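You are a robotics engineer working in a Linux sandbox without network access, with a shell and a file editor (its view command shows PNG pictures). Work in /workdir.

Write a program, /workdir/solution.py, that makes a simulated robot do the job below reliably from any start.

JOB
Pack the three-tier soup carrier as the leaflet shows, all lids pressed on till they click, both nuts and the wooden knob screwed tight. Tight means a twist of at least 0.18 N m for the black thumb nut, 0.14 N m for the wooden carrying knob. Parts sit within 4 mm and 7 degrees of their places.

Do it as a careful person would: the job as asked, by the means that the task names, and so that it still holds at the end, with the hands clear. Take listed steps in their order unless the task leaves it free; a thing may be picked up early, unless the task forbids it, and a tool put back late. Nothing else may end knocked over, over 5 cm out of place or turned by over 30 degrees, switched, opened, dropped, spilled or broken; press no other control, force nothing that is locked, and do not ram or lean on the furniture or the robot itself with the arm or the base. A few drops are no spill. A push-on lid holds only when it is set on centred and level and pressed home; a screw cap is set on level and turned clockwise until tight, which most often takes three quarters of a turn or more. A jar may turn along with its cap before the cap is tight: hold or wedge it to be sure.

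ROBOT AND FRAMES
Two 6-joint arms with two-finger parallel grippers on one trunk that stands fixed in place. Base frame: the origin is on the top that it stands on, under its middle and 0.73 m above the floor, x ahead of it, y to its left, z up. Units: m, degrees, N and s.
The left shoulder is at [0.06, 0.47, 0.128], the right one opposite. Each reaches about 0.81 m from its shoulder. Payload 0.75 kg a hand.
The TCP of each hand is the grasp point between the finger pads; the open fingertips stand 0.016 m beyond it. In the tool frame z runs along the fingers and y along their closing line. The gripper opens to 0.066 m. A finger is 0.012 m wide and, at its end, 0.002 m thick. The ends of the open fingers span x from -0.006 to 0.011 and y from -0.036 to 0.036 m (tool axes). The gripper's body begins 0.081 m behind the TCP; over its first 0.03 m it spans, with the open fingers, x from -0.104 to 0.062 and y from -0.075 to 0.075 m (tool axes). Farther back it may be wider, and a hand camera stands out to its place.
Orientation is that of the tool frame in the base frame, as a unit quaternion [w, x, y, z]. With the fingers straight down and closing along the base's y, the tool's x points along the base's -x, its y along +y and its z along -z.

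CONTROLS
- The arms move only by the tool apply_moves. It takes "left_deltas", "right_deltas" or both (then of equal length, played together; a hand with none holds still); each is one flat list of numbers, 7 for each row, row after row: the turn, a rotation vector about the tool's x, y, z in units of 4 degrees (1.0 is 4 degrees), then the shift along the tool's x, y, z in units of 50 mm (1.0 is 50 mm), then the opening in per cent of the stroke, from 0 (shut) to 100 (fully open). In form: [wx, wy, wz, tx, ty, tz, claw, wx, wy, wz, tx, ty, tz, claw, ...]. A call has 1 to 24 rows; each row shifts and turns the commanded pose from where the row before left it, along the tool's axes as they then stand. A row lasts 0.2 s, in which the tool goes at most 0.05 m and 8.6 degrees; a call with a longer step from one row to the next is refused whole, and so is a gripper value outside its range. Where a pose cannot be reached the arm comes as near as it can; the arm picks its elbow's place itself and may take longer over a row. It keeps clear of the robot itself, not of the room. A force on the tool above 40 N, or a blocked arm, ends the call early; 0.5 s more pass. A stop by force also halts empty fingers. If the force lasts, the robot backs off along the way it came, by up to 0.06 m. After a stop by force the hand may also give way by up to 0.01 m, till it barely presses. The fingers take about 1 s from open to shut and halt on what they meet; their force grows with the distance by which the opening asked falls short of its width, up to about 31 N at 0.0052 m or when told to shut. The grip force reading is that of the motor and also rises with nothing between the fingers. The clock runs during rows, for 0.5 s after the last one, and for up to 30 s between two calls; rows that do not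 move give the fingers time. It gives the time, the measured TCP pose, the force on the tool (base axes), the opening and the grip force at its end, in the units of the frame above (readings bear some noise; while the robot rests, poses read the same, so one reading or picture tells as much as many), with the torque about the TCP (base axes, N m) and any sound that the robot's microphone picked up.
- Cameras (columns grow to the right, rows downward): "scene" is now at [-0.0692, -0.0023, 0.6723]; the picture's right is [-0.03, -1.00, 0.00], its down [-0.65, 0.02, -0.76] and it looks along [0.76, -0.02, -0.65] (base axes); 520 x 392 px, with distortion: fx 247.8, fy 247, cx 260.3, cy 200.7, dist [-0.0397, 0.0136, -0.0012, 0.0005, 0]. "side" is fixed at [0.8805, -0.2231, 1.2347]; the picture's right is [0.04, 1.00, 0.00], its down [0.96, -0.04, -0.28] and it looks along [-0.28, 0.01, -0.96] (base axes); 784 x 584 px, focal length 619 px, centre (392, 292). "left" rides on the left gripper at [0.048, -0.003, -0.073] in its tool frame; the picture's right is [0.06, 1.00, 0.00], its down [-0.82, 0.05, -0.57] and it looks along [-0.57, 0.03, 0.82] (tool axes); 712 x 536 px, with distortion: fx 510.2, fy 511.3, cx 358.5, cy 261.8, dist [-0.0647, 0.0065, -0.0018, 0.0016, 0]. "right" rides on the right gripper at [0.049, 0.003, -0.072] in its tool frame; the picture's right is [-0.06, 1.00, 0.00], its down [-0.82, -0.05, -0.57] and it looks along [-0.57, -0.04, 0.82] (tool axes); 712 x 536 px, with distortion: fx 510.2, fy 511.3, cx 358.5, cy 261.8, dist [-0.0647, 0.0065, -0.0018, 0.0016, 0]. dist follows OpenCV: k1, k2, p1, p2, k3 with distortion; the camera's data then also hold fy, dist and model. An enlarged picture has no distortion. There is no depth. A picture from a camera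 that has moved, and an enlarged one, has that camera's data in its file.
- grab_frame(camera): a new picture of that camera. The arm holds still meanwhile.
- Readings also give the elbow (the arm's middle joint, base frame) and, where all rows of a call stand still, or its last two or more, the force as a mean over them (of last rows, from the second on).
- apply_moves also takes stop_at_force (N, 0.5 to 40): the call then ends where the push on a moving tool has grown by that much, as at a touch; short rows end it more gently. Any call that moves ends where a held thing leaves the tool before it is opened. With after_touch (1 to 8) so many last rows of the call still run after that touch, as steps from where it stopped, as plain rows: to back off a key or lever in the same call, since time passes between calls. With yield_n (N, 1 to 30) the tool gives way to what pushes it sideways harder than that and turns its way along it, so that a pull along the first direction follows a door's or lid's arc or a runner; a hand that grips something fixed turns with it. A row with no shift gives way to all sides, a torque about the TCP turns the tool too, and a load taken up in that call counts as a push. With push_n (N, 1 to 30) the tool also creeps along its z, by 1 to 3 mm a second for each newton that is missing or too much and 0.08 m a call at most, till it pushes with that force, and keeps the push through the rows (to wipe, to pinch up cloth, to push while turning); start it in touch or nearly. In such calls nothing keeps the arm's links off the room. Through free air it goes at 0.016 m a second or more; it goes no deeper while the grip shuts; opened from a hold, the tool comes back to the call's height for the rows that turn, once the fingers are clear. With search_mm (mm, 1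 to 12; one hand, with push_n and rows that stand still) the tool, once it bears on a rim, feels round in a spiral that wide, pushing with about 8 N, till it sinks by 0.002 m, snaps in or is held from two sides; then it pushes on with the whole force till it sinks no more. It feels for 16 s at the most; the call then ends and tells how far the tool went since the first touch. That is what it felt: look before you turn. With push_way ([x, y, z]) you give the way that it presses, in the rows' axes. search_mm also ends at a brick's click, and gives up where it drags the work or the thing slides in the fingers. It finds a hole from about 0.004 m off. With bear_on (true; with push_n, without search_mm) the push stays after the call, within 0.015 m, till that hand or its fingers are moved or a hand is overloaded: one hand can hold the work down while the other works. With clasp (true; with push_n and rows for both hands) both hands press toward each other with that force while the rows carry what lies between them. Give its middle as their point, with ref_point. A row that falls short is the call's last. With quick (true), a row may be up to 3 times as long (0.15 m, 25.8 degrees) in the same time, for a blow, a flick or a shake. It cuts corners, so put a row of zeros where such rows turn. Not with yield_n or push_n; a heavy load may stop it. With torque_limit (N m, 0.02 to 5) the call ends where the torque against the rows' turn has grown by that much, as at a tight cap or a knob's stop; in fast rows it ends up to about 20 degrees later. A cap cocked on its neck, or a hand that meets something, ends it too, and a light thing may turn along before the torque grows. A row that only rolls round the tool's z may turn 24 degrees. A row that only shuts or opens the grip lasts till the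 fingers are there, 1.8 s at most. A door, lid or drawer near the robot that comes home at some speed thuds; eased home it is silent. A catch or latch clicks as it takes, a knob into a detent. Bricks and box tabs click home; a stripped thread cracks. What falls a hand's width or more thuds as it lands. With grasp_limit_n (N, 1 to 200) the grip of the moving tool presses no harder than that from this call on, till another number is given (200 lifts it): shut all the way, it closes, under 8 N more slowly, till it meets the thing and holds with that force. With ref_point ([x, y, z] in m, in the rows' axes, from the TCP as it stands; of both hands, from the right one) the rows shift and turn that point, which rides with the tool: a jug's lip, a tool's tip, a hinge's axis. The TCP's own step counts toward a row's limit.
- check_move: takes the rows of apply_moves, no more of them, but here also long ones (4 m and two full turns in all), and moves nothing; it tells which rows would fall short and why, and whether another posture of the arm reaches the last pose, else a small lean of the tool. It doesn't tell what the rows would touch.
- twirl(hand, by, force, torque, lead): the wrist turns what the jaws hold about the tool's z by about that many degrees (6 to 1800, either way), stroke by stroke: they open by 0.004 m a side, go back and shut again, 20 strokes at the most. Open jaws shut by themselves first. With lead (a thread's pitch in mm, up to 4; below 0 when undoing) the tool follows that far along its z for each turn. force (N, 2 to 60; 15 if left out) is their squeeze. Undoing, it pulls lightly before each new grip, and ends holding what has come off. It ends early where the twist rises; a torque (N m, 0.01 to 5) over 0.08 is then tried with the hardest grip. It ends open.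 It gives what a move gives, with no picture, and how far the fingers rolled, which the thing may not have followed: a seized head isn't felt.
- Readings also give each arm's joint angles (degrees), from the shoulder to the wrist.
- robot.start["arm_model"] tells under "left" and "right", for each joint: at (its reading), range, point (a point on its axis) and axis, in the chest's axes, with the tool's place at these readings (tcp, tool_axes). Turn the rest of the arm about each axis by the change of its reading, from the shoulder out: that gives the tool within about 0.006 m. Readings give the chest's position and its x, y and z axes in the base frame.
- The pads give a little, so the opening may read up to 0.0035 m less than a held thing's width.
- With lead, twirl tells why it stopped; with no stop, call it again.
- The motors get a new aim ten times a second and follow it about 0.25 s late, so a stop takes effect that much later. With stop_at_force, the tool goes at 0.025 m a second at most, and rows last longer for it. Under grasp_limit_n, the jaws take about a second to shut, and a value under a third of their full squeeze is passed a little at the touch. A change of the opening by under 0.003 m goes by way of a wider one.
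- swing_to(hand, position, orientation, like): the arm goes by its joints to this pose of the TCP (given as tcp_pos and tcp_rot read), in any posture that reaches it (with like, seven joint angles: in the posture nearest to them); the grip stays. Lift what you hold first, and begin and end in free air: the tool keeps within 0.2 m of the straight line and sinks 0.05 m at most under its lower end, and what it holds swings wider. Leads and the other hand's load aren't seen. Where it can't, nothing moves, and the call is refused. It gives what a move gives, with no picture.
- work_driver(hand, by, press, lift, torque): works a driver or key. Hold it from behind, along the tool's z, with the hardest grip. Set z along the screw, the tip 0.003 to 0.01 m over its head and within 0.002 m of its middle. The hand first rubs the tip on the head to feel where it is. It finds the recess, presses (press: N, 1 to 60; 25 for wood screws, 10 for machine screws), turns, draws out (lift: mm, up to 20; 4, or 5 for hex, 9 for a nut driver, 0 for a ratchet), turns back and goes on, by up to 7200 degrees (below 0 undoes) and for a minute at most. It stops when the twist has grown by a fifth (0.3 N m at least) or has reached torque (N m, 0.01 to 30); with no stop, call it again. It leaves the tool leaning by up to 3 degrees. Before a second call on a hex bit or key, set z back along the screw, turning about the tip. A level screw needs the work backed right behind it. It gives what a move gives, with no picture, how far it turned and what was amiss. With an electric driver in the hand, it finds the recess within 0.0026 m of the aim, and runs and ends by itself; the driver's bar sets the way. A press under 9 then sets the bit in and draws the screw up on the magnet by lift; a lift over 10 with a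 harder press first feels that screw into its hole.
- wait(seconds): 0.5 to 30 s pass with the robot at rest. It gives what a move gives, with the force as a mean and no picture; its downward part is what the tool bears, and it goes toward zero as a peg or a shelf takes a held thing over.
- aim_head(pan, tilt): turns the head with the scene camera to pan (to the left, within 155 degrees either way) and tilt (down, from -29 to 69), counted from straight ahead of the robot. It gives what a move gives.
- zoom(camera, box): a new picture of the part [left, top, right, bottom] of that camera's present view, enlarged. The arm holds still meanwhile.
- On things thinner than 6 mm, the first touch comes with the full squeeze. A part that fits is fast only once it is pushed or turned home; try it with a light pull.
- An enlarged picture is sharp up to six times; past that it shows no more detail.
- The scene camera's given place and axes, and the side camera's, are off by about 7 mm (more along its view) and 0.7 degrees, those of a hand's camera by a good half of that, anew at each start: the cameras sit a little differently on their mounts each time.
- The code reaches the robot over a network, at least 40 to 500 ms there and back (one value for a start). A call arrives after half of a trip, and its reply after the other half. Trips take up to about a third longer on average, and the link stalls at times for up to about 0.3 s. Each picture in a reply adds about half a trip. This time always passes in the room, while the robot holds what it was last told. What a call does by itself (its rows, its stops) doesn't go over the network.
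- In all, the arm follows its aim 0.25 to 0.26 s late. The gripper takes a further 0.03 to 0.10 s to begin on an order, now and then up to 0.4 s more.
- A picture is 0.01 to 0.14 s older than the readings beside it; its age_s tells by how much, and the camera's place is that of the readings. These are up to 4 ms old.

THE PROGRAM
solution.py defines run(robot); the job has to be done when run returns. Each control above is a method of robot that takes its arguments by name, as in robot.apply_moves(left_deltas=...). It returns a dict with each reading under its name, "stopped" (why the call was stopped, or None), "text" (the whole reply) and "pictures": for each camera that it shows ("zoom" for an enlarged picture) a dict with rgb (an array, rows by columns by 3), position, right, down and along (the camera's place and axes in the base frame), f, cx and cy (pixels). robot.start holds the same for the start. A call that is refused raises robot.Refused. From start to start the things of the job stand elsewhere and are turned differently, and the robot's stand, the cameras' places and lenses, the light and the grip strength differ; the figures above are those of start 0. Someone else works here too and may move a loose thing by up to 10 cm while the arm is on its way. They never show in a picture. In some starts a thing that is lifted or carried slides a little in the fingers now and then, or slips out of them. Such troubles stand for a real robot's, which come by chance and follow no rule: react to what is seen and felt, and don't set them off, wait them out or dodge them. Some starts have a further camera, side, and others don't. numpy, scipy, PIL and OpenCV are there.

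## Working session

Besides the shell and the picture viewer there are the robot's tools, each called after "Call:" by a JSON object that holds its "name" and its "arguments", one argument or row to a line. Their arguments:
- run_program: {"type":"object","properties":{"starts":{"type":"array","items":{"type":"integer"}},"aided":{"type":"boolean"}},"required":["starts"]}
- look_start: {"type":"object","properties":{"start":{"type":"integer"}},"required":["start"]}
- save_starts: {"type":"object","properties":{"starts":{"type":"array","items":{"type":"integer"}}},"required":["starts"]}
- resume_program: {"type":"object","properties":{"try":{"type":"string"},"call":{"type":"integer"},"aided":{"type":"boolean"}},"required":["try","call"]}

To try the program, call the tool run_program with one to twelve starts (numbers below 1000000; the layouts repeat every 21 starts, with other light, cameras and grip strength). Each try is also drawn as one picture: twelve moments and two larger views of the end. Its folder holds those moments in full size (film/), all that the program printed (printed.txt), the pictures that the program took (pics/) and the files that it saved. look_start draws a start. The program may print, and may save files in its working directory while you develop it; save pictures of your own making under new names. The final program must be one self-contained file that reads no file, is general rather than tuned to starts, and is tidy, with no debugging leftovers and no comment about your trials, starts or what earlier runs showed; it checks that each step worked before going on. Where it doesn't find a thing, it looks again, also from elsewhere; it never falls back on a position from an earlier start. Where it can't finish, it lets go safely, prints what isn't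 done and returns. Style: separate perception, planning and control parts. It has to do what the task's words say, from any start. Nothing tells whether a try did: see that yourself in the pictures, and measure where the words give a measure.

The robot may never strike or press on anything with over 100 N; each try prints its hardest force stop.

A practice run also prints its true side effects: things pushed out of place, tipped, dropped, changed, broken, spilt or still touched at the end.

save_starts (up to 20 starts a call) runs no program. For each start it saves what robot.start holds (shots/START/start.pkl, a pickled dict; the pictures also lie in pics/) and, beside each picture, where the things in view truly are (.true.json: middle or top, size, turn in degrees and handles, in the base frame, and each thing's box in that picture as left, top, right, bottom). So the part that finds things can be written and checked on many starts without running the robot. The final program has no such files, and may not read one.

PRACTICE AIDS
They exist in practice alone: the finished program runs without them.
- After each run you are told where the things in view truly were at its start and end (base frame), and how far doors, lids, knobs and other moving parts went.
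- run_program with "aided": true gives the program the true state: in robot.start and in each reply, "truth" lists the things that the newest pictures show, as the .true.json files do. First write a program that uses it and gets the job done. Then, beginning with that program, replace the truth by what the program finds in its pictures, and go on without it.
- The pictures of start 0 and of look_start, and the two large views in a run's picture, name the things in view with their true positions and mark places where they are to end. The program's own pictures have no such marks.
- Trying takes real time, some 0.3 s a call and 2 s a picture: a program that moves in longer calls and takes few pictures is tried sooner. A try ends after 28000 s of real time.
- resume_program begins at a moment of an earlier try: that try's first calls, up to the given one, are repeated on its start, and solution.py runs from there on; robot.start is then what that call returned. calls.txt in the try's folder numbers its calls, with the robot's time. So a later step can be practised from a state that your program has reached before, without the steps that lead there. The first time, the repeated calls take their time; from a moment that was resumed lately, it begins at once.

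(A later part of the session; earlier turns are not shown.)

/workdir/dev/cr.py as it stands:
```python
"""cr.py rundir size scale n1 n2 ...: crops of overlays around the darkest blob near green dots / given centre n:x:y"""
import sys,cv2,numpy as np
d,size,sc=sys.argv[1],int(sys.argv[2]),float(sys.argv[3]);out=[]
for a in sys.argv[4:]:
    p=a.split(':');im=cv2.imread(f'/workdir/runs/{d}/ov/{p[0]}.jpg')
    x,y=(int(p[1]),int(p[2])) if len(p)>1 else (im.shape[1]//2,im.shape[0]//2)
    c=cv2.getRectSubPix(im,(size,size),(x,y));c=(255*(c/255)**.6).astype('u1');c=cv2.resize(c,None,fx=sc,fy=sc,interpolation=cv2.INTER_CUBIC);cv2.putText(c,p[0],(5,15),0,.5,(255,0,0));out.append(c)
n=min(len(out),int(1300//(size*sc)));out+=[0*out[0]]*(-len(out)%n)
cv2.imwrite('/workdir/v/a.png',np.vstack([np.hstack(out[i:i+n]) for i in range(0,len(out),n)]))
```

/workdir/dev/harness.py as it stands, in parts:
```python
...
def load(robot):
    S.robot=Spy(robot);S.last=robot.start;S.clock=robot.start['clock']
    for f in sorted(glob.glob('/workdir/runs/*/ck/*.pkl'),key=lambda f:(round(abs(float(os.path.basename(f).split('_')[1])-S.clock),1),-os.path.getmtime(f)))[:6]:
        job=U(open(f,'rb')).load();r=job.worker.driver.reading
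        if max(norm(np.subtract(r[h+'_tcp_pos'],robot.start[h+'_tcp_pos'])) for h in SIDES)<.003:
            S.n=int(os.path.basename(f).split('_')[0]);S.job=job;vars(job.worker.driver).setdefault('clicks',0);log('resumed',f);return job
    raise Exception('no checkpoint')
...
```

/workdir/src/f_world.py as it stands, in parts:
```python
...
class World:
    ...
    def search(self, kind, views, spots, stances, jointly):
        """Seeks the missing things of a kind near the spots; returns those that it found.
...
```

Call:
{"name": "run_program", "arguments": {
  "starts": [3,4,7,11,13,16,17,19,20]
}}

```text
start 3: the program ran to its end; ended at 804 s after 512 calls; force stops 0; side effects: carrier roll is still touched; picture: runs/029_start3/film.png
truly, at the start (base frame, m): carrier frame middle [0.51, -0.05, 0.093], turned 90.0 degrees; blue tin middle [0.385, -0.475, 0.034], turned 102.0 degrees; green tin middle [0.634, -0.449, 0.034], turned -107.0 degrees; red soup tin middle [0.347, 0.279, 0.032], turned 175.0 degrees; mini roll middle [0.34, -0.316, 0.015], turned 170.0 degrees; mini roll middle [0.381, -0.181, 0.024], turned 131.0 degrees; mini roll middle [0.431, -0.33, 0.024], turned -81.0 degrees; mini roll middle [0.474, -0.205, 0.024], turned 90.0 degrees; chutney pot middle [0.54, -0.18, 0.024], turned 34.0 degrees; oil phial middle [0.387, -0.118, 0.019], turned -29.0 degrees; chutney pot middle [0.674, -0.018, 0.015], turned -67.0 degrees; oil phial middle [0.509, 0.281, 0.028], turned 9.0 degrees; carrier yoke middle [0.466, 0.113, 0.026], turned -179.0 degrees; carrier spoon middle [0.541, 0.19, 0.083], turned 91.0 degrees; chutney lid middle [0.64, -0.273, 0.017], turned 90.0 degrees; chutney lid middle [0.633, -0.192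, 0.017], turned 78.0 degrees
truly, at the end (base frame, m): carrier frame middle [0.406, -0.043, 0.093], turned 146.0 degrees; blue tin middle [0.405, -0.045, 0.033], turned -34.0 degrees; green tin middle [0.634, -0.449, 0.034], turned -107.0 degrees; red soup tin middle [0.347, 0.279, 0.032], turned 175.0 degrees; mini roll middle [0.37, -0.052, 0.027], turned 148.0 degrees; mini roll middle [0.411, -0.077, 0.049], turned 83.0 degrees; mini roll middle [0.397, -0.011, 0.027], turned 167.0 degrees; mini roll middle [0.474, -0.205, 0.024], turned 90.0 degrees; chutney pot middle [0.54, -0.18, 0.024], turned 34.0 degrees; oil phial middle [0.535, -0.293, 0.028], turned -60.0 degrees; chutney pot middle [0.674, -0.018, 0.015], turned -67.0 degrees; oil phial middle [0.509, 0.281, 0.028], turned 9.0 degrees; carrier yoke middle [0.466, 0.113, 0.026], turned -179.0 degrees; carrier spoon middle [0.541, 0.19, 0.083], turned 91.0 degrees; chutney lid middle [0.64, -0.273, 0.017], turned 90.0 degrees; chutney lid middle [0.633, -0.192, 0.017], turned 78.0 degrees
e} is not in the hand as it should be")
g_paths.Unable: the roll is not in the hand as it should be

start 4: the program ran to its end; ended at 1189 s after 674 calls; force stops 0; side effects: none; picture: runs/029_start4/film.png
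truly, at the start (base frame, m): carrier frame middle [0.531, -0.065, 0.093], turned -84.0 degrees; blue tin middle [0.326, -0.458, 0.034], turned -29.0 degrees; green tin middle [0.613, -0.442, 0.034], turned 72.0 degrees; red soup tin middle [0.354, 0.353, 0.034], turned -44.0 degrees; mini roll middle [0.373, -0.282, 0.024], turned 86.0 degrees; mini roll middle [0.461, -0.332, 0.024], turned -9.0 degrees; mini roll middle [0.386, -0.013, 0.015], turned -6.0 degrees; mini roll middle [0.356, -0.088, 0.015], turned -16.0 degrees; chutney pot middle [0.526, -0.294, 0.024], turned 86.0 degrees; oil phial middle [0.673, 0.391, 0.019], turned -164.0 degrees; chutney pot middle [0.53, -0.226, 0.024], turned 86.0 degrees; oil phial middle [0.548, 0.27, 0.028], turned 137.0 degrees; carrier yoke middle [0.415, 0.105, 0.026], turned -180.0 degrees; carrier spoon middle [0.491, 0.18, 0.083], turned 90.0 degrees; chutney lid middle [0.383, -0.22, 0.017], turned -18.0 degrees; chutney lid middle [0.615, -0.231, 0.017], turned 86.0 degrees
truly, at the end (base frame, m): carrier frame middle [0.382, -0.098, 0.093], turned -54.0 degrees; blue tin middle [0.382, -0.096, 0.033], turned 126.0 degrees; green tin middle [0.612, -0.442, 0.034], turned 72.0 degrees; red soup tin middle [0.354, 0.353, 0.034], turned -44.0 degrees; mini roll middle [0.351, -0.088, 0.027], turned 34.0 degrees; mini roll middle [0.377, -0.126, 0.026], turned 8.0 degrees; mini roll middle [0.375, -0.134, 0.055], turned 132.0 degrees; mini roll middle [0.388, -0.062, 0.027], turned -175.0 degrees; chutney pot middle [0.525, -0.294, 0.024], turned 86.0 degrees; oil phial middle [0.673, 0.391, 0.019], turned -164.0 degrees; chutney pot middle [0.53, -0.226, 0.024], turned 86.0 degrees; oil phial middle [0.548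, 0.27, 0.028], turned 137.0 degrees; carrier yoke middle [0.415, 0.105, 0.026], turned -180.0 degrees; carrier spoon middle [0.491, 0.18, 0.083], turned 90.0 degrees; chutney lid middle [0.382, -0.22, 0.017], turned -18.0 degrees; chutney lid middle [0.615, -0.231, 0.017], turned 86.0 degrees
ersist
    raise trouble or Unable("it does not come right")
g_paths.Unable: it does not come right

start 7: the program ran to its end; ended at 342 s after 186 calls; force stops 0; side effects: none; picture: runs/029_start7/film.png
truly, at the start (base frame, m): carrier frame middle [0.516, -0.037, 0.093], turned 96.0 degrees; blue tin middle [0.445, -0.41, 0.034], turned 90.0 degrees; green tin middle [0.645, -0.452, 0.034], turned -24.0 degrees; red soup tin middle [0.445, 0.308, 0.034], turned 90.0 degrees; mini roll middle [0.347, -0.309, 0.018], turned -180.0 degrees; mini roll middle [0.402, -0.205, 0.024], turned 90.0 degrees; mini roll middle [0.537, -0.286, 0.024], turned 178.0 degrees; mini roll middle [0.605, -0.284, 0.024], turned -123.0 degrees; chutney pot middle [0.306, -0.428, 0.015], turned -22.0 degrees; oil phial middle [0.492, 0.145, 0.028], turned -98.0 degrees; chutney pot middle [0.537, -0.184, 0.024], turned 170.0 degrees; oil phial middle [0.272, 0.238, 0.019], turned 136.0 degrees; carrier yoke middle [0.465, 0.105, 0.026], turned -180.0 degrees; carrier spoon middle [0.541, 0.18, 0.083], turned 90.0 degrees; chutney lid middle [0.699, -0.105, 0.008], turned 105.0 degrees; chutney lid middle [0.671, -0.018, 0.008], turned 138.0 degrees
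truly, at the end (base frame, m): carrier frame middle [0.405, -0.083, 0.093], turned 150.0 degrees; blue tin middle [0.405, -0.083, 0.033], turned -29.0 degrees; green tin middle [0.645, -0.452, 0.034], turned -24.0 degrees; red soup tin middle [0.445, 0.308, 0.034], turned 90.0 degrees; mini roll middle [0.374, -0.096, 0.027], turned -178.0 degrees; mini roll middle [0.399, -0.049, 0.027], turned -74.0 degrees; mini roll middle [0.537, -0.286, 0.024], turned 178.0 degrees; mini roll middle [0.605, -0.284, 0.024], turned -123.0 degrees; chutney pot middle [0.306, -0.428, 0.015], turned -22.0 degrees; oil phial middle [0.492, 0.145, 0.028], turned -98.0 degrees; chutney pot middle [0.537, -0.184, 0.024], turned 170.0 degrees; oil phial middle [0.272, 0.238, 0.019], turned 136.0 degrees; carrier yoke middle [0.465, 0.105, 0.026], turned -180.0 degrees; carrier spoon middle [0.541, 0.18, 0.083], turned 90.0 degrees; chutney lid middle [0.699, -0.105, 0.008], turned 105.0 degrees; chutney lid middle [0.671, -0.018, 0.008], turned 138.0 degrees
rt.costs.min() == np.inf else 'place'} the {thing.name}")
g_paths.Unable: no hand can take the roll

start 11: the program ran to its end; ended at 805 s after 469 calls; force stops 0; side effects: carrier roll is still touched; carrier roll is still touched; picture: runs/029_start11/film.png
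truly, at the start (base frame, m): carrier frame middle [0.51, 0.05, 0.093], turned 90.0 degrees; blue tin middle [0.45, -0.336, 0.034], turned 90.0 degrees; green tin middle [0.674, -0.387, 0.034], turned 93.0 degrees; red soup tin middle [0.396, 0.463, 0.034], turned 4.0 degrees; mini roll middle [0.379, 0.015, 0.015], turned 42.0 degrees; mini roll middle [0.392, -0.131, 0.024], turned -129.0 degrees; mini roll middle [0.254, -0.179, 0.015], turned 150.0 degrees; mini roll middle [0.48, -0.131, 0.024], turned 90.0 degrees; chutney pot middle [0.561, -0.198, 0.024], turned 90.0 degrees; oil phial middle [0.585, 0.194, 0.028], turned 74.0 degrees; chutney pot middle [0.561, -0.13, 0.024], turned 90.0 degrees; oil phial middle [0.345, 0.253, 0.01], turned 88.0 degrees; carrier yoke middle [0.465, 0.205, 0.026], turned -180.0 degrees; carrier spoon middle [0.541, 0.28, 0.083], turned 90.0 degrees; chutney lid middle [0.641, -0.16, 0.017], turned 74.0 degrees; chutney lid middle [0.488, -0.204, 0.017], turned 32.0 degrees
truly, at the end (base frame, m): carrier frame middle [0.424, 0.083, 0.093], turned 146.0 degrees; blue tin middle [0.424, 0.083, 0.033], turned 146.0 degrees; green tin middle [0.674, -0.387, 0.034], turned 93.0 degrees; red soup tin middle [0.396, 0.463, 0.034], turned 4.0 degrees; mini roll middle [0.52, 0.382, 0.024], turned 101.0 degrees; mini roll middle [0.392, 0.078, 0.053], turned -100.0 degrees; mini roll middle [0.388, 0.073, 0.025], turned 69.0 degrees; mini roll middle [0.48, -0.131, 0.024], turned 90.0 degrees; chutney pot middle [0.561, -0.198, 0.024], turned 90.0 degrees; oil phial middle [0.585, 0.194, 0.028], turned 74.0 degrees; chutney pot middle [0.561, -0.13, 0.024], turned 90.0 degrees; oil phial middle [0.345, 0.253, 0.01], turned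 88.0 degrees; carrier yoke middle [0.465, 0.205, 0.026], turned -180.0 degrees; carrier spoon middle [0.541, 0.28, 0.083], turned 90.0 degrees; chutney lid middle [0.641, -0.16, 0.017], turned 74.0 degrees; chutney lid middle [0.488, -0.204, 0.017], turned 32.0 degrees
e} is not in the hand as it should be")
g_paths.Unable: the roll is not in the hand as it should be

start 13: the program ran to its end; ended at 1207 s after 850 calls; force stops 0; side effects: carrier yoke is still touched; picture: runs/029_start13/film.png
truly, at the start (base frame, m): carrier frame middle [0.411, -0.037, 0.093], turned -92.0 degrees; blue tin middle [0.36, -0.485, 0.034], turned -35.0 degrees; green tin middle [0.598, -0.481, 0.034], turned 170.0 degrees; red soup tin middle [0.327, 0.349, 0.034], turned -149.0 degrees; mini roll middle [0.273, -0.325, 0.015], turned 100.0 degrees; mini roll middle [0.382, -0.287, 0.024], turned -28.0 degrees; mini roll middle [0.597, -0.214, 0.024], turned 132.0 degrees; mini roll middle [0.498, -0.224, 0.024], turned 131.0 degrees; chutney pot middle [0.633, -0.07, 0.015], turned -80.0 degrees; oil phial middle [0.532, 0.196, 0.028], turned 19.0 degrees; chutney pot middle [0.625, -0.138, 0.015], turned -169.0 degrees; oil phial middle [0.246, 0.198, 0.019], turned 153.0 degrees; carrier yoke middle [0.466, 0.103, 0.026], turned 9.0 degrees; carrier spoon middle [0.491, 0.18, 0.083], turned 90.0 degrees; chutney lid middle [0.65, -0.363, 0.016], turned 0.0 degrees; chutney lid middle [0.557, -0.02, 0.008], turned 88.0 degrees
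truly, at the end (base frame, m): carrier frame middle [0.396, -0.099, 0.093], turned -62.0 degrees; blue tin middle [0.396, -0.099, 0.033], turned 118.0 degrees; green tin middle [0.397, -0.099, 0.079], turned -62.0 degrees; red soup tin middle [0.398, -0.1, 0.125], turned -62.0 degrees; mini roll middle [0.36, -0.089, 0.027], turned 85.0 degrees; mini roll middle [0.404, -0.065, 0.027], turned -43.0 degrees; mini roll middle [0.426, -0.106, 0.027], turned 85.0 degrees; mini roll middle [0.386, -0.133, 0.027], turned -98.0 degrees; chutney pot middle [0.409, -0.125, 0.072], turned -126.0 degrees; oil phial middle [0.431, -0.08, 0.077], turned -11.0 degrees; chutney pot middle [0.384, -0.075, 0.072], turned -79.0 degrees; oil phial middle [0.363, -0.118, 0.077], turned -179.0 degrees; carrier yoke middle [0.466, 0.103, 0.044], turned 11.0 degrees; carrier spoon middle [0.491, 0.18, 0.083], turned 90.0 degrees; chutney lid middle [0.384, -0.075, 0.083], turned 87.0 degrees; chutney lid middle [0.409, -0.125, 0.083], turned 26.0 degrees
nable(f"there is nowhere to put the {thing.name}")
g_paths.Unable: there is nowhere to put the yoke

start 16: the program ran to its end; ended at 813 s after 461 calls; force stops 0; side effects: carrier roll is still touched; picture: runs/029_start16/film.png
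truly, at the start (base frame, m): carrier frame middle [0.413, -0.012, 0.093], turned 92.0 degrees; blue tin middle [0.381, -0.438, 0.034], turned 106.0 degrees; green tin middle [0.589, -0.391, 0.034], turned 168.0 degrees; red soup tin middle [0.409, 0.388, 0.034], turned 102.0 degrees; mini roll middle [0.428, -0.299, 0.024], turned 168.0 degrees; mini roll middle [0.417, -0.218, 0.024], turned 128.0 degrees; mini roll middle [0.273, -0.272, 0.015], turned 1.0 degrees; mini roll middle [0.517, -0.261, 0.024], turned 98.0 degrees; chutney pot middle [0.618, 0.054, 0.015], turned 151.0 degrees; oil phial middle [0.294, 0.326, 0.019], turned 35.0 degrees; chutney pot middle [0.347, -0.152, 0.024], turned -121.0 degrees; oil phial middle [0.321, 0.222, 0.028], turned -3.0 degrees; carrier yoke middle [0.391, 0.153, 0.025], turned -22.0 degrees; carrier spoon middle [0.496, 0.233, 0.083], turned 90.0 degrees; chutney lid middle [0.59, -0.223, 0.017], turned 90.0 degrees; chutney lid middle [0.588, -0.033, 0.008], turned 94.0 degrees
truly, at the end (base frame, m): carrier frame middle [0.354, -0.032, 0.093], turned 147.0 degrees; blue tin middle [0.353, -0.032, 0.033], turned -33.0 degrees; green tin middle [0.589, -0.391, 0.034], turned 168.0 degrees; red soup tin middle [0.409, 0.388, 0.034], turned 102.0 degrees; mini roll middle [0.345, 0.001, 0.027], turned 75.0 degrees; mini roll middle [0.355, -0.07, 0.027], turned -134.0 degrees; mini roll middle [0.321, -0.037, 0.027], turned -31.0 degrees; mini roll middle [0.362, -0.065, 0.154], turned 34.0 degrees; chutney pot middle [0.618, 0.054, 0.015], turned 151.0 degrees; oil phial middle [0.294, 0.326, 0.019], turned 35.0 degrees; chutney pot middle [0.347, -0.152, 0.024], turned -121.0 degrees; oil phial middle [0.321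, 0.222, 0.028], turned -3.0 degrees; carrier yoke middle [0.391, 0.153, 0.025], turned -22.0 degrees; carrier spoon middle [0.496, 0.233, 0.083], turned 90.0 degrees; chutney lid middle [0.59, -0.223, 0.017], turned 90.0 degrees; chutney lid middle [0.588, -0.033, 0.008], turned 94.0 degrees
nable(f"there is nowhere to put the {thing.name}")
g_paths.Unable: there is nowhere to put the roll

start 17: the program ran to its end; ended at 1502 s after 703 calls; force stops 0; side effects: none; picture: runs/029_start17/film.png
truly, at the start (base frame, m): carrier frame middle [0.46, 0.05, 0.093], turned 90.0 degrees; blue tin middle [0.359, -0.303, 0.034], turned 80.0 degrees; green tin middle [0.589, -0.329, 0.034], turned 8.0 degrees; red soup tin middle [0.29, 0.411, 0.032], turned 15.0 degrees; mini roll middle [0.43, -0.104, 0.024], turned 70.0 degrees; mini roll middle [0.331, 0.056, 0.015], turned -34.0 degrees; mini roll middle [0.667, -0.11, 0.015], turned -58.0 degrees; mini roll middle [0.516, -0.081, 0.024], turned -159.0 degrees; chutney pot middle [0.359, -0.165, 0.024], turned -15.0 degrees; oil phial middle [0.518, 0.327, 0.028], turned 127.0 degrees; chutney pot middle [0.609, 0.087, 0.015], turned -106.0 degrees; oil phial middle [0.673, 0.32, 0.019], turned -90.0 degrees; carrier yoke middle [0.411, 0.219, 0.026], turned -178.0 degrees; carrier spoon middle [0.485, 0.296, 0.083], turned 92.0 degrees; chutney lid middle [0.634, -0.015, 0.008], turned -59.0 degrees; chutney lid middle [0.607, -0.188, 0.017], turned 62.0 degrees
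truly, at the end (base frame, m): carrier frame middle [0.359, 0.096, 0.093], turned 34.0 degrees; blue tin middle [0.358, 0.094, 0.033], turned 34.0 degrees; green tin middle [0.589, -0.329, 0.034], turned 8.0 degrees; red soup tin middle [0.29, 0.411, 0.032], turned 15.0 degrees; mini roll middle [0.324, 0.1, 0.027], turned -112.0 degrees; mini roll middle [0.353, 0.061, 0.027], turned 44.0 degrees; mini roll middle [0.365, 0.13, 0.027], turned 137.0 degrees; mini roll middle [0.393, 0.087, 0.027], turned -47.0 degrees; chutney pot middle [0.359, -0.165, 0.024], turned -15.0 degrees; oil phial middle [0.519, 0.327, 0.028], turned 127.0 degrees; chutney pot middle [0.609, 0.087, 0.015], turned -106.0 degrees; oil phial middle [0.673, 0.32, 0.019], turned -90.0 degrees; carrier yoke middle [0.411, 0.219, 0.026], turned -178.0 degrees; carrier spoon middle [0.485, 0.296, 0.083], turned 92.0 degrees; chutney lid middle [0.634, -0.015, 0.008], turned -59.0 degrees; chutney lid middle [0.607, -0.188, 0.017], turned 62.0 degrees
se Unable(f"the {thing.name} is nowhere to be seen")
g_paths.Unable: the roll is nowhere to be seen

start 19: the program ran to its end; ended at 479 s after 284 calls; force stops 0; side effects: none; picture: runs/029_start19/film.png
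truly, at the start (base frame, m): carrier frame middle [0.46, 0.0, 0.093], turned 90.0 degrees; blue tin middle [0.36, -0.44, 0.034], turned -60.0 degrees; green tin middle [0.626, -0.416, 0.034], turned 47.0 degrees; red soup tin middle [0.338, 0.388, 0.034], turned 137.0 degrees; mini roll middle [0.218, -0.256, 0.015], turned -109.0 degrees; mini roll middle [0.394, -0.292, 0.024], turned -26.0 degrees; mini roll middle [0.476, -0.129, 0.024], turned 145.0 degrees; mini roll middle [0.589, -0.098, 0.015], turned 104.0 degrees; chutney pot middle [0.661, -0.072, 0.015], turned 42.0 degrees; oil phial middle [0.326, -0.085, 0.019], turned -30.0 degrees; chutney pot middle [0.568, -0.165, 0.024], turned -30.0 degrees; oil phial middle [0.641, 0.214, 0.028], turned -58.0 degrees; carrier yoke middle [0.415, 0.155, 0.026], turned 180.0 degrees; carrier spoon middle [0.492, 0.23, 0.083], turned 90.0 degrees; chutney lid middle [0.648, -0.207, 0.016], turned -152.0 degrees; chutney lid middle [0.627, 0.073, 0.008], turned -103.0 degrees
truly, at the end (base frame, m): carrier frame middle [0.375, -0.033, 0.093], turned 146.0 degrees; blue tin middle [0.375, -0.032, 0.033], turned 146.0 degrees; green tin middle [0.626, -0.416, 0.034], turned 47.0 degrees; red soup tin middle [0.338, 0.388, 0.034], turned 137.0 degrees; mini roll middle [0.34, -0.041, 0.027], turned -67.0 degrees; mini roll middle [0.394, -0.292, 0.024], turned -27.0 degrees; mini roll middle [0.368, 0.001, 0.027], turned -176.0 degrees; mini roll middle [0.382, -0.07, 0.027], turned -10.0 degrees; chutney pot middle [0.661, -0.072, 0.015], turned 42.0 degrees; oil phial middle [0.472, -0.225, 0.028], turned -45.0 degrees; chutney pot middle [0.568, -0.165, 0.024], turned -30.0 degrees; oil phial middle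 [0.641, 0.214, 0.028], turned -58.0 degrees; carrier yoke middle [0.415, 0.155, 0.026], turned 180.0 degrees; carrier spoon middle [0.492, 0.23, 0.083], turned 90.0 degrees; chutney lid middle [0.648, -0.207, 0.016], turned -152.0 degrees; chutney lid middle [0.627, 0.073, 0.008], turned -103.0 degrees
 line 132, in route
    raise Unable("there is no clear way")
g_paths.Unable: there is no clear way

start 20: the program ran to its end; ended at 1146 s after 615 calls; force stops 0; side effects: none; picture: runs/029_start20/film.png
truly, at the start (base frame, m): carrier frame middle [0.542, 0.004, 0.093], turned -77.0 degrees; blue tin middle [0.419, -0.438, 0.034], turned -5.0 degrees; green tin middle [0.606, -0.385, 0.034], turned 87.0 degrees; red soup tin middle [0.367, 0.404, 0.034], turned -68.0 degrees; mini roll middle [0.429, -0.324, 0.024], turned -177.0 degrees; mini roll middle [0.472, -0.162, 0.024], turned 180.0 degrees; mini roll middle [0.381, 0.0, 0.015], turned 22.0 degrees; mini roll middle [0.355, -0.295, 0.02], turned 137.0 degrees; chutney pot middle [0.462, -0.261, 0.024], turned 58.0 degrees; oil phial middle [0.676, 0.203, 0.028], turned -94.0 degrees; chutney pot middle [0.707, -0.399, 0.019], turned 99.0 degrees; oil phial middle [0.49, 0.285, 0.028], turned -20.0 degrees; carrier yoke middle [0.465, 0.155, 0.026], turned 180.0 degrees; carrier spoon middle [0.542, 0.23, 0.083], turned 90.0 degrees; chutney lid middle [0.628, -0.193, 0.017], turned 129.0 degrees; chutney lid middle [0.552, -0.222, 0.017], turned 83.0 degrees
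truly, at the end (base frame, m): carrier frame middle [0.411, -0.047, 0.093], turned -47.0 degrees; blue tin middle [0.411, -0.047, 0.033], turned 133.0 degrees; green tin middle [0.411, -0.047, 0.079], turned 133.0 degrees; red soup tin middle [0.367, 0.404, 0.034], turned -68.0 degrees; mini roll middle [0.413, -0.014, 0.027], turned 61.0 degrees; mini roll middle [0.444, -0.047, 0.027], turned 76.0 degrees; mini roll middle [0.41, -0.083, 0.027], turned -115.0 degrees; mini roll middle [0.382, -0.046, 0.027], turned -177.0 degrees; chutney pot middle [0.392, -0.028, 0.073], turned 147.0 degrees; oil phial middle [0.676, 0.203, 0.028], turned -94.0 degrees; chutney pot middle [0.43, -0.069, 0.073], turned 103.0 degrees; oil phial middle [0.529, 0.071, 0.019], turned -8.0 degrees; carrier yoke middle [0.465, 0.155, 0.026], turned 180.0 degrees; carrier spoon middle [0.542, 0.23, 0.083], turned 90.0 degrees; chutney lid middle [0.43, -0.069, 0.083], turned 69.0 degrees; chutney lid middle [0.392, -0.028, 0.083], turned -173.0 degrees
ersist
    raise trouble or Unable("it does not come right")
g_paths.Unable: it does not come right
```

```bash
cd /workdir; awk 'NR%8==1' /tmp/mem.txt | head -14 | tr '\n' ';'; echo; cat > sm <<'EOF'
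#!/bin/bash
# sm run starts...: summary
r=$1;shift
for s in "$@"; do echo "== $s"; grep -E "SEAT [a-z]|UNABLE|stopped|heard" /workdir/runs/${r}_start$s/log.txt | sed -E "s/ [0-9]+s / /; s/\['[a-z_]+', .*//; s/; the commanded.*//; s/TEXT [a-z_]+ //" | cut -c1-100 | awk '{k=$0; sub(/^[0-9]+ /,"",k); if(k!=p)print; p=k}' | head -${N:-9}; done
EOF
chmod +x sm; N=7 ./sm 029 3 4 7 11 16 17 19
```

```text
16:49:27 317 1.52;16:53:27 1596 2.08;16:57:28 1716 2.58;17:01:28 1434 1.32;17:05:28 1551 1.02;17:09:28 913 0.75;17:13:29 558 0.27;
== 3
151 SEAT blue tin False [-0.3 -0.8 -0.8 0.1 0.1 0.2]
151 SEAT blue tin True [-0.3 -0.8 -0.8 0.1 0.1 0.2]
181 SEAT roll False [-1.6 -1.1 0.1 0.1 -0.0 -0.0]
181 SEAT roll True [-1.6 -1.1 0.1 0.1 -0.0 -0.0]
209 SEAT roll False [-1.8 -0.3 0.5 -1.5 -0.2 -0.0]
209 SEAT roll True [-1.8 -0.3 0.5 -1.5 -0.2 -0.0]
229 UNABLE the roll is not in the hand as it should be ['<genexpr>', 'f', 'pass_gate', 'check_held']
== 4
178 SEAT blue tin False [0.4 -1.8 -0.9 -0.1 0.1 0.1]
178 SEAT blue tin True [0.4 -1.8 -0.9 -0.1 0.1 0.1]
208 SEAT roll False [1.4 1.9 0.3 -1.2 1.3 0.0]
208 SEAT roll True [1.4 1.9 0.3 -1.2 1.3 0.0]
236 SEAT roll False [0.9 0.0 0.5 -0.7 -0.9 0.0]
236 SEAT roll True [0.9 0.0 0.5 -0.7 -0.9 0.0]
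268 SEAT roll False [2.0 -3.6 0.2 0.4 -1.5 -0.0]
== 7
124 SEAT blue tin False [-0.1 -0.4 -0.4 -0.0 -0.1 0.4]
124 SEAT blue tin True [-0.1 -0.4 -0.4 -0.0 -0.1 0.4]
153 SEAT roll False [2.3 -2.7 0.3 -0.6 -1.9 -0.0]
153 UNABLE no hand can take the roll 
153 SEAT roll True [2.3 -2.7 0.3 -0.6 -1.9 -0.0]
184 SEAT roll False [3.1 1.5 0.7 -0.1 0.0 0.0]
186 UNABLE there is no room or reach for the hand at the roll 
== 11
163 SEAT blue tin False [0.6 0.5 -0.6 -0.2 0.1 0.2]
163 SEAT blue tin True [0.6 0.5 -0.6 -0.2 0.1 0.2]
244 UNABLE the roll is not where it was 
244 UNABLE there is no clear way 
293 UNABLE the roll is nowhere to be seen 
334 UNABLE there is no room or reach for the hand at the roll 
469 UNABLE the roll is not in the hand as it should be ['<genexpr>', 'f', 'pass_gate', 'check_held']
== 16
138 SEAT blue tin False [-1.1 0.4 -0.3 -0.3 0.2 0.2]
138 SEAT blue tin True [-1.1 0.4 -0.3 -0.3 0.2 0.2]
166 SEAT roll False [0.4 1.7 0.3 -0.7 -0.6 0.0]
166 SEAT roll True [0.4 1.7 0.3 -0.7 -0.6 0.0]
197 SEAT roll False [-1.2 -0.3 0.1 -0.7 -0.5 0.0]
197 SEAT roll True [-1.2 -0.3 0.1 -0.7 -0.5 0.0]
221 UNABLE the roll is not in the hand as it should be ['<genexpr>', 'f', 'pass_gate', 'check_held']
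== 17
166 SEAT blue tin False [-0.9 0.0 -0.8 -0.2 -0.0 -0.6]
166 SEAT blue tin True [-0.9 0.0 -0.8 -0.2 -0.0 -0.6]
198 SEAT roll False [0.8 -0.4 -0.2 1.2 0.4 0.0]
198 SEAT roll True [0.8 -0.4 -0.2 1.2 0.4 0.0]
252 SEAT roll False [-0.8 -0.1 0.4 0.1 -1.2 0.0]
252 SEAT roll True [-0.8 -0.1 0.4 0.1 -1.2 0.0]
301 SEAT roll False [0.4 -0.0 0.2 0.0 -0.1 0.0]
== 19
160 SEAT blue tin False [0.4 0.5 -1.0 0.3 0.2 0.4]
160 SEAT blue tin True [0.4 0.5 -1.0 0.3 0.2 0.4]
170 UNABLE there is no room or reach for the hand at the roll 
210 SEAT roll False [-0.8 -2.0 -0.6 0.3 -0.3 0.0]
210 SEAT roll True [-0.8 -2.0 -0.6 0.3 -0.3 0.0]
211 UNABLE there is no clear way 
213 UNABLE the roll is not where it was 
```

```bash
cd /workdir && cat > lr <<'EOF'
#!/bin/bash
# lr run start from to
awk -v a=$3 -v b=$4 '$1>=a && $1<=b' /workdir/runs/$1_start$2/log.txt | grep -v MARK | sed -E "s/ [0-9]+s +/ /; s/; the commanded.*//" | cut -c1-${W:-140}
EOF
chmod +x lr; ./lr 029 3 196 232; echo; ./lr 029 16 214 221
```

```text
196 see left roll ok q0.69 v0.86 s1.4 [0.2 -3.9 -0.7 0.3 1.2 -0.2] +2
198 see right roll ok q0.68 v0.95 s1.2 [0.4 0.1 -0.3 -0.3 -1.3 0.3] +3
199 see scene roll BAD q0.00 v0.00 s0.0 [0.0 0.0 0.0 0.0 0.0 0.0] +4
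200 see left roll ok q0.54 v0.45 s1.3 [-0.5 2.0 0.3 0.5 -0.1 -0.3] +3
201 settle 1 [0.6 1.6 3.9] -> [0.0 0.6 0.3]
202 sink 6.8 [-0.0 -0.3 -6.0] F [-4.4 -4.3 1.0]
203 sink 0.8 [-0.4 -0.3 -1.6] F [-6.4 -6.3 0.9]
204 see right roll ok q0.66 v1.00 s1.1 [0.5 0.1 0.0 0.1 -1.7 0.4] +3
204 gate True [0.1 0.8 -4.2 0.1 -1.1 0.0]
205 settle 1 [0.1 0.9 4.8] -> [-0.5 -0.3 0.7]
208 see right roll ok q0.86 v1.00 s1.5 [-1.9 -0.5 0.8 -1.8 0.1 0.1] +4
209 see scene roll ok q0.75 v0.39 s0.5 [-3.3 0.1 4.9 0.1 -0.1 -0.0] +4
209 SEAT roll False [-1.8 -0.3 0.5 -1.5 -0.2 -0.0]
209 SEAT roll True [-1.8 -0.3 0.5 -1.5 -0.2 -0.0]
210 MOVE roll right pitch -15 at [4.0 0.0 22.3] cost 0.1/5.2 [376.8 -184.8 9.0] tilt 0 -> [408.1 -81.7 22.1] SEAT
214 see right roll ok q0.77 v1.00 s0.8 [0.3 0.2 -0.1 0.4 -0.2 0.0] +3
217 see right roll ok q0.71 v1.00 s0.8 [-0.3 -0.1 0.3 0.4 -0.1 -0.0] +1
219 fingers [34.2]
221 see right roll ok q0.58 v0.88 s1.8 [-0.6 0.5 0.2 -0.8 3.7 4.5] +0
223 see right roll ok q0.57 v0.91 s1.2 [-0.3 -0.7 0.2 -2.7 1.6 -0.2] +2
224 see left roll ok q0.61 v0.78 s1.8 [0.3 -2.9 -0.4 3.3 -1.1 -0.2] +3
226 see right roll BAD q0.48 v0.89 s2.4 [-0.5 1.2 -2.5 -0.2 1.4 0.8] +3
227 see left roll BAD q0.38 v0.88 s1.1 [-0.2 3.3 1.6 1.4 -0.3 -0.4] +3
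228 see right roll BAD q0.49 v0.91 s2.1 [-0.8 1.1 -2.7 -0.8 2.4 1.6] +3
229 see left roll BAD q0.38 v0.93 s1.5 [-0.6 6.4 3.0 2.9 -0.7 -0.7] +3
229 UNABLE the roll is not in the hand as it should be ['<genexpr>', 'f', 'pass_gate', 'check_held']

214 see right roll ok q0.50 v0.85 s1.5 [0.2 -0.2 1.7 -0.6 0.6 1.2] +2 roll q0.43 v0.33 s1
215 see left roll BAD q0.45 v0.63 s2.9 [0.1 1.1 2.3 1.6 0.0 0.1] +2
216 settle 1 [-1.5 -0.1 3.1] -> [-0.1 -0.6 0.6]
217 sink 7.1 [-1.0 -1.1 -7.0] F [-3.3 -6.2 0.4]
218 see right roll BAD q0.50 v0.85 s1.5 [-0.2 0.1 2.2 -0.2 1.5 0.6] +3
219 see left roll BAD q0.38 v0.59 s1.6 [-0.1 -0.6 1.2 1.7 -0.1 0.1] +2
220 see right roll BAD q0.34 v0.91 s1.9 [1.6 3.4 -4.0 0.6 -5.3 2.0] +3
221 see left roll BAD q0.49 v0.60 s1.2 [-0.2 1.8 1.5 5.8 1.1 2.9] +2
221 UNABLE the roll is not in the hand as it should be ['<genexpr>', 'f', 'pass_gate', 'check_held']
```

```bash
cd /workdir && sed -i "s|p=a.split(':');im=cv2.imread(f'/workdir/runs/{d}/ov/{p\[0\]}.jpg')|p=a.split(':');q=p[0].split('/');im=cv2.imread(f'/workdir/runs/{d}{q[0] if q[1:] else str()}/ov/{q[-1]}.jpg')|" dev/cr.py && python dev/cr.py 029_start 300 1.4 3/221:358:230 3/226:358:230 3/227 16/214:358:230 16/218:358:230 16/219
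```

```text
(no output)
```

View /workdir/v/a.png

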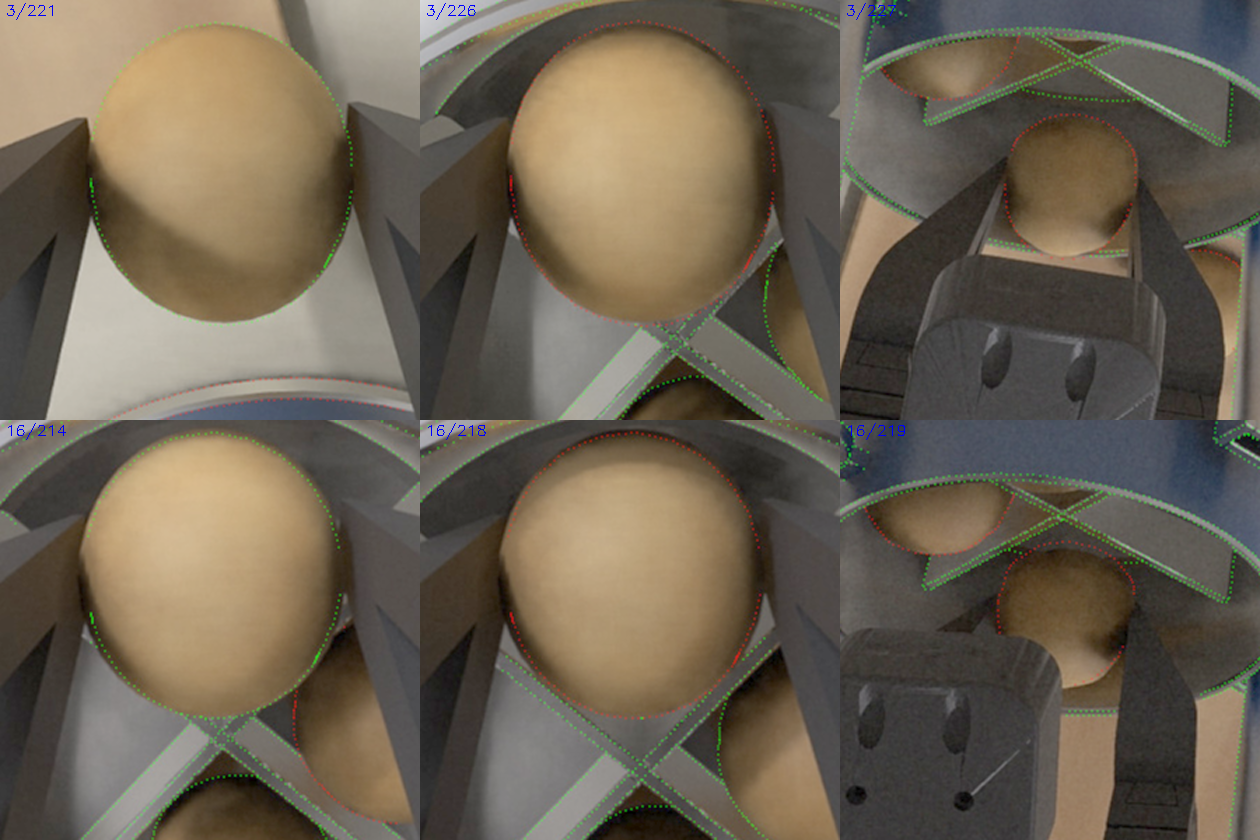

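```bash
cd /workdir && cat > dev/rolls.py <<'EOF'
import glob,re,sys,numpy as np
np.set_printoptions(precision=1,suppress=True,floatmode='fixed',sign=' ')
vec=lambda s:np.array(s.split(),float);A=[]
for f in sorted(glob.glob(f'/workdir/runs/{sys.argv[1]}_start*/log.txt')):
    k=0;fresh=False
    for l in open(f):
        if 'MOVE roll' in l: mv=re.search(r'pitch (\S+).*-> \[\S+ \S+ (\S+)\]',l).groups();fresh=True;fi=None
        if 'fingers [' in l: fi=l.split('[')[1][:4]
        if 'settle' in l: se=vec(re.findall(r'\[(.*?)\]',l)[1])
        if 'SEAT roll' in l:
            if fresh:
                sx,sy=[(1,1),(1,-1),(-1,1),(-1,-1)][k];B=np.array([[sx,sy],[-sy,sx]])/2**.5;d=vec(re.findall(r'\[(.*?)\]',l)[0])
                A.append(B@d[:2])
                if sys.argv[2:]: print(f.split('start')[1][:2],l.split()[0],k,mv,fi,'settle',B@se[:2],'final(rad,tan)',B@d[:2])
            fresh=False;k+='True' in l
print(len(A),np.mean(A,0),np.std(A,0),np.sort(np.hypot(*np.transpose(A)))[-6:])
EOF
python dev/rolls.py 029 v; N=40 ./sm 029 13 20 | grep -v "roll\|True" | cut -c1-90
```

```text
13 152 0 ('-20', '22.6') 32.0 settle [ 0.2  0.5] final(rad,tan) [-1.8  2.0]
13 183 1 ('20', '22.5') 34.2 settle [-0.2 -0.4] final(rad,tan) [-1.2  0.1]
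13 218 2 ('-15', '22.4') 32.0 settle [ 0.2  0.8] final(rad,tan) [-1.1  1.1]
13 256 3 ('20', '22.3') 30.6 settle [ 0.4  0.5] final(rad,tan) [ 0.1 -3.1]
16 166 0 ('-15', '23.0') 32.8 settle [-0.4  0.6] final(rad,tan) [ 1.5  0.9]
16 197 1 ('-15', '22.5') 32.8 settle [-0.5 -0.2] final(rad,tan) [-0.6 -1.1]
17 198 0 ('-15', '22.2') 34.3 settle [ 0.3 -0.6] final(rad,tan) [ 0.3 -0.8]
17 252 1 ('-15', '22.0') 35.7 settle [-0.1  0.0] final(rad,tan) [-0.5 -0.6]
17 301 2 ('20', '22.0') 34.0 settle [-0.2 -0.2] final(rad,tan) [-0.3 -0.3]
17 356 3 ('-20', '21.9') 35.0 settle [-0.2 -0.5] final(rad,tan) [-2.8 -1.4]
19 210 0 ('20', '22.1') 30.8 settle [-0.6 -0.4] final(rad,tan) [-2.0 -0.8]
19 246 1 ('20', '22.1') 32.2 settle [ 0.8  0.0] final(rad,tan) [-0.2  0.4]
19 283 2 ('20', '22.1') 33.0 settle [ 0.9  0.4] final(rad,tan) [-1.7  1.4]
20 174 0 ('20', '22.3') 31.3 settle [-0.4 -0.2] final(rad,tan) [ 2.2 -2.8]
20 204 1 ('-15', '22.0') 34.7 settle [ 0.6 -0.1] final(rad,tan) [ 1.4 -0.6]
20 236 2 ('10', '22.3') 33.2 settle [ 0.6  0.4] final(rad,tan) [-0.8  1.7]
20 265 3 ('-15', '22.2') 30.7 settle [-0.5  0.2] final(rad,tan) [-0.5 -1.2]
3/ 181 0 ('-10', '22.2') 33.6 settle [-0.2 -0.5] final(rad,tan) [-1.9  0.4]
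3/ 209 1 ('-15', '22.1') 34.2 settle [-0.1 -0.6] final(rad,tan) [-1.1 -1.5]
4/ 208 0 ('-15', '22.2') 31.1 settle [ 0.3  0.0] final(rad,tan) [ 2.3  0.4]
4/ 236 1 ('-15', '22.1') 31.6 settle [-0.1  0.3] final(rad,tan) [ 0.6  0.6]
4/ 268 2 ('-20', '22.3') 31.9 settle [-0.4  0.2] final(rad,tan) [-4.0  1.1]
4/ 674 2 ('-20', '22.3') 31.6 settle [-2.1 -0.4] final(rad,tan) [-1.1  2.9]
7/ 153 0 ('-15', '22.7') 34.1 settle [-0.6 -0.2] final(rad,tan) [-0.3 -3.5]
7/ 184 1 ('-15', '22.3') 33.7 settle [ 0.0  0.4] final(rad,tan) [ 1.1  3.3]
25 [-0.5 -0.1] [ 1.5  1.7] [ 3.1  3.2  3.4  3.5  3.5  4.1]
== 13
123 SEAT blue tin False [-0.8 1.1 -0.8 0.0 0.1 -0.2]
321 SEAT green tin False [-0.2 -0.3 0.2 0.0 -0.0 -0.3]
358 SEAT pot False [0.6 0.3 0.7 0.4 -0.1 -0.0]
408 SEAT pot False [-0.2 -0.8 0.6 -0.4 -0.4 0.0]
458 SEAT pot lid False [0.3 -0.2 1.2 -0.7 0.2 -0.0]
462 ['heard: snap']
468 SEAT pot lid False [0.2 -0.3 -0.5 2.0 1.3 0.0]
500 SEAT pot lid False [-0.4 0.3 1.5 0.6 0.4 -0.0]
504 ['heard: snap']
510 SEAT pot lid False [-0.4 -0.1 0.1 0.6 0.3 -0.0]
584 SEAT phial False [0.6 -1.0 0.5 -1.1 1.1 0.0]
634 SEAT phial False [-0.2 1.6 0.6 0.2 1.7 -0.0]
789 SEAT red tin False [1.5 -1.5 0.2 0.1 0.2 0.2]
833 ['heard: snap']
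837 SEAT steel lid False [-0.2 -0.9 1.1 0.1 -0.1 -0.0]
850 UNABLE the yoke is not in the hand as it should be 
850 UNABLE there is nowhere to put the yoke 
== 20
144 SEAT blue tin False [0.3 0.1 -0.8 -0.1 0.1 0.2]
237 UNABLE there is no clear way 
323 SEAT green tin False [0.3 0.2 -0.2 0.1 -0.0 0.1]
356 SEAT pot False [0.7 -0.4 0.8 0.1 -0.1 -0.0]
408 SEAT pot False [0.1 -1.1 0.6 -0.1 -0.2 0.0]
450 SEAT pot lid False [0.1 -0.4 1.5 1.9 2.5 0.0]
455 ['heard: snap']
461 SEAT pot lid False [-0.7 -0.9 0.1 -0.4 0.3 -0.0]
496 SEAT pot lid False [-0.1 0.2 1.6 0.5 0.4 -0.0]
501 ['heard: snap']
507 SEAT pot lid False [-0.5 -0.5 0.2 0.4 0.3 -0.0]
530 UNABLE there is no clear way 
532 UNABLE there is no room or reach for the hand at the phial 
555 UNABLE there is no clear way 
615 UNABLE it does not come right 
```

```bash
cd /workdir && cat > dev/rolls.py <<'EOF'
import glob,re,sys,numpy as np
np.set_printoptions(precision=1,suppress=True,floatmode='fixed',sign=' ')
vec=lambda s:np.array(s.split(),float);A=[]
for f in sorted(glob.glob(f'/workdir/runs/{sys.argv[1]}_start*/log.txt')):
    fresh=False;o=[]
    for l in open(f):
        if 'MOVE blue' in l: c=vec(re.findall(r'\[(.*?)\]',l)[2])
        if 'MOVE roll' in l: p=re.search(r'pitch (\S+)',l)[1];g=vec(re.findall(r'\[(.*?)\]',l)[2]);fresh=True
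        if 'settle' in l: se=vec(re.findall(r'\[(.*?)\]',l)[1])
        if 'SEAT roll' in l and fresh:
            sx,sy=(g-c)[:2]/np.hypot(*(g-c)[:2]);B=np.array([[sx,sy],[-sy,sx]]);d=vec(re.findall(r'\[(.*?)\]',l)[0])
            A.append(B@d[:2]);o.append(f'{p} {B@(d-se)[:2]}');fresh=False
    if sys.argv[2:]: print(f.split('start')[1][:2],*o)
print(len(A),np.mean(A,0),np.std(A,0),np.sort(np.hypot(*np.transpose(A)))[-6:])
EOF
python dev/rolls.py 029 v; ls runs/029_start7/film | tail -4
```

```text
11
08_221s.png
09_261s.png
10_292s.png
11_342s.pngTraceback (most recent call last):
  File "/workdir/dev/rolls.py", line 12, in <module>
    A.append(B@d[:2]);o.append(f'{p} {B@(d-se)[:2]}');fresh=False
                                         ~^~~
ValueError: operands could not be broadcast together with shapes (6,) (3,) 
```

```bash
cd /workdir && sed -i 's/(d-se)\[:2\]/(d[:2]-se[:2])/' dev/rolls.py; python dev/rolls.py 029 v; ls runs/029_start7; python -c "
import cv2;print(cv2.imread('/workdir/runs/029_start7/film.png').shape)"; python - <<'EOF'
import json,glob
d=json.load(open(glob.glob('/workdir/shots/7/pics/*scene.true.json')[0]));print(d.keys());print([t for t in d['things'] if t['name'] in('mini roll',)][0]); print({k:v for k,v in d.items() if k!='things'})
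EOF
```

```text
11
13 -20 [ 2.3  1.2] 20 [ 0.9  0.6] -15 [ 0.8  1.0] 20 [-3.0  2.0]
16 -15 [-1.4 -1.3] -15 [-0.3  0.8]
17 -15 [ 0.2  0.2] -15 [ 0.6  0.3] 20 [ 0.1  0.0] -20 [ 2.7 -0.7]
19 20 [ 0.9  1.2] 20 [ 1.1  0.3] 20 [ 2.8  0.5]
20 20 [-3.6 -0.1] -15 [-0.9 -0.2] 10 [ 1.9  0.1] -15 [-1.0  1.0]
3/ -10 [ 1.9  0.2] -15 [ 0.2  1.3]
4/ -15 [-1.0 -1.8] -15 [-0.2 -0.8] -20 [ 2.9  2.3] -20 [ 2.0 -2.7]
7/ -15 [-1.9  2.7] -15 [ 0.5 -3.0]
25 [ 0.5  0.3] [ 1.7  1.4] [ 3.1  3.2  3.4  3.5  3.5  4.1]
calls.txt
ck
film
film.png
log.txt
ov
pics
printed.txt
solution.py
src
world.pkl
(1000, 1280, 3)
dict_keys(['time_s', 'things'])
{'name': 'mini roll', 'centre': [0.347, -0.309, 0.018], 'size': [0.039, 0.039, 0.03], 'yaw': -180.0, 'tilt': 16, 'foot_top_z': [-0.002, 0.038], 'box': [351, 236, 364, 249]}
{'time_s': 0.0}
```

```bash
cd /workdir && python -c "
import cv2;im=cv2.imread('runs/029_start7/film.png');cv2.imwrite('v/a.png',im[520:])"; ./lr 029 7 137 153 | grep -v sink
```

```text
137 see scene roll ok q0.70 v0.77 s0.9 [-0.1 0.3 -0.2 0.5 -0.8 -0.4] +3
138 see left roll ok q0.57 v0.66 s0.8 [0.2 1.5 0.2 -0.6 -0.7 -0.3] +2
140 see right roll ok q0.70 v1.00 s0.6 [-0.1 0.2 0.5 0.6 0.1 0.4] +2
141 see scene roll ok q0.66 v0.48 s0.6 [1.2 -0.5 -1.5 -0.0 0.0 0.0] +3
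142 see left roll ok q0.68 v0.56 s1.6 [0.4 -6.7 -2.3 -0.4 -0.5 -0.2] +3
144 settle 2 [-0.2 -0.4 4.0] -> [-0.1 -0.8 0.2]
147 see right roll ok q0.64 v1.00 s0.7 [0.2 0.2 -0.2 0.7 -0.5 0.5] +2
147 gate True [-1.1 -0.7 -2.7 0.1 -0.1 0.0]
148 settle 1 [-1.0 -0.7 6.3] -> [-0.3 -0.6 0.0]
151 see right roll ok q0.84 v1.00 s2.4 [2.4 -2.3 2.4 -0.8 -2.2 0.1] +3 blue tin q0.63 v0.79 s6
152 see scene roll BAD q0.00 v0.00 s0.0 [0.0 0.0 0.0 0.0 0.0 0.0] +3
153 see left roll BAD q0.00 v0.00 s0.0 [0.0 0.0 0.0 0.0 0.0 0.0] +3
153 SEAT roll False [2.3 -2.7 0.3 -0.6 -1.9 -0.0]
153 UNABLE no hand can take the roll ['f', 'fill', 'bring', 'plan_move']
153 UNABLE no hand can take the roll ['f', 'fill', 'bring', 'plan_move']
153 SEAT roll True [2.3 -2.7 0.3 -0.6 -1.9 -0.0]
```

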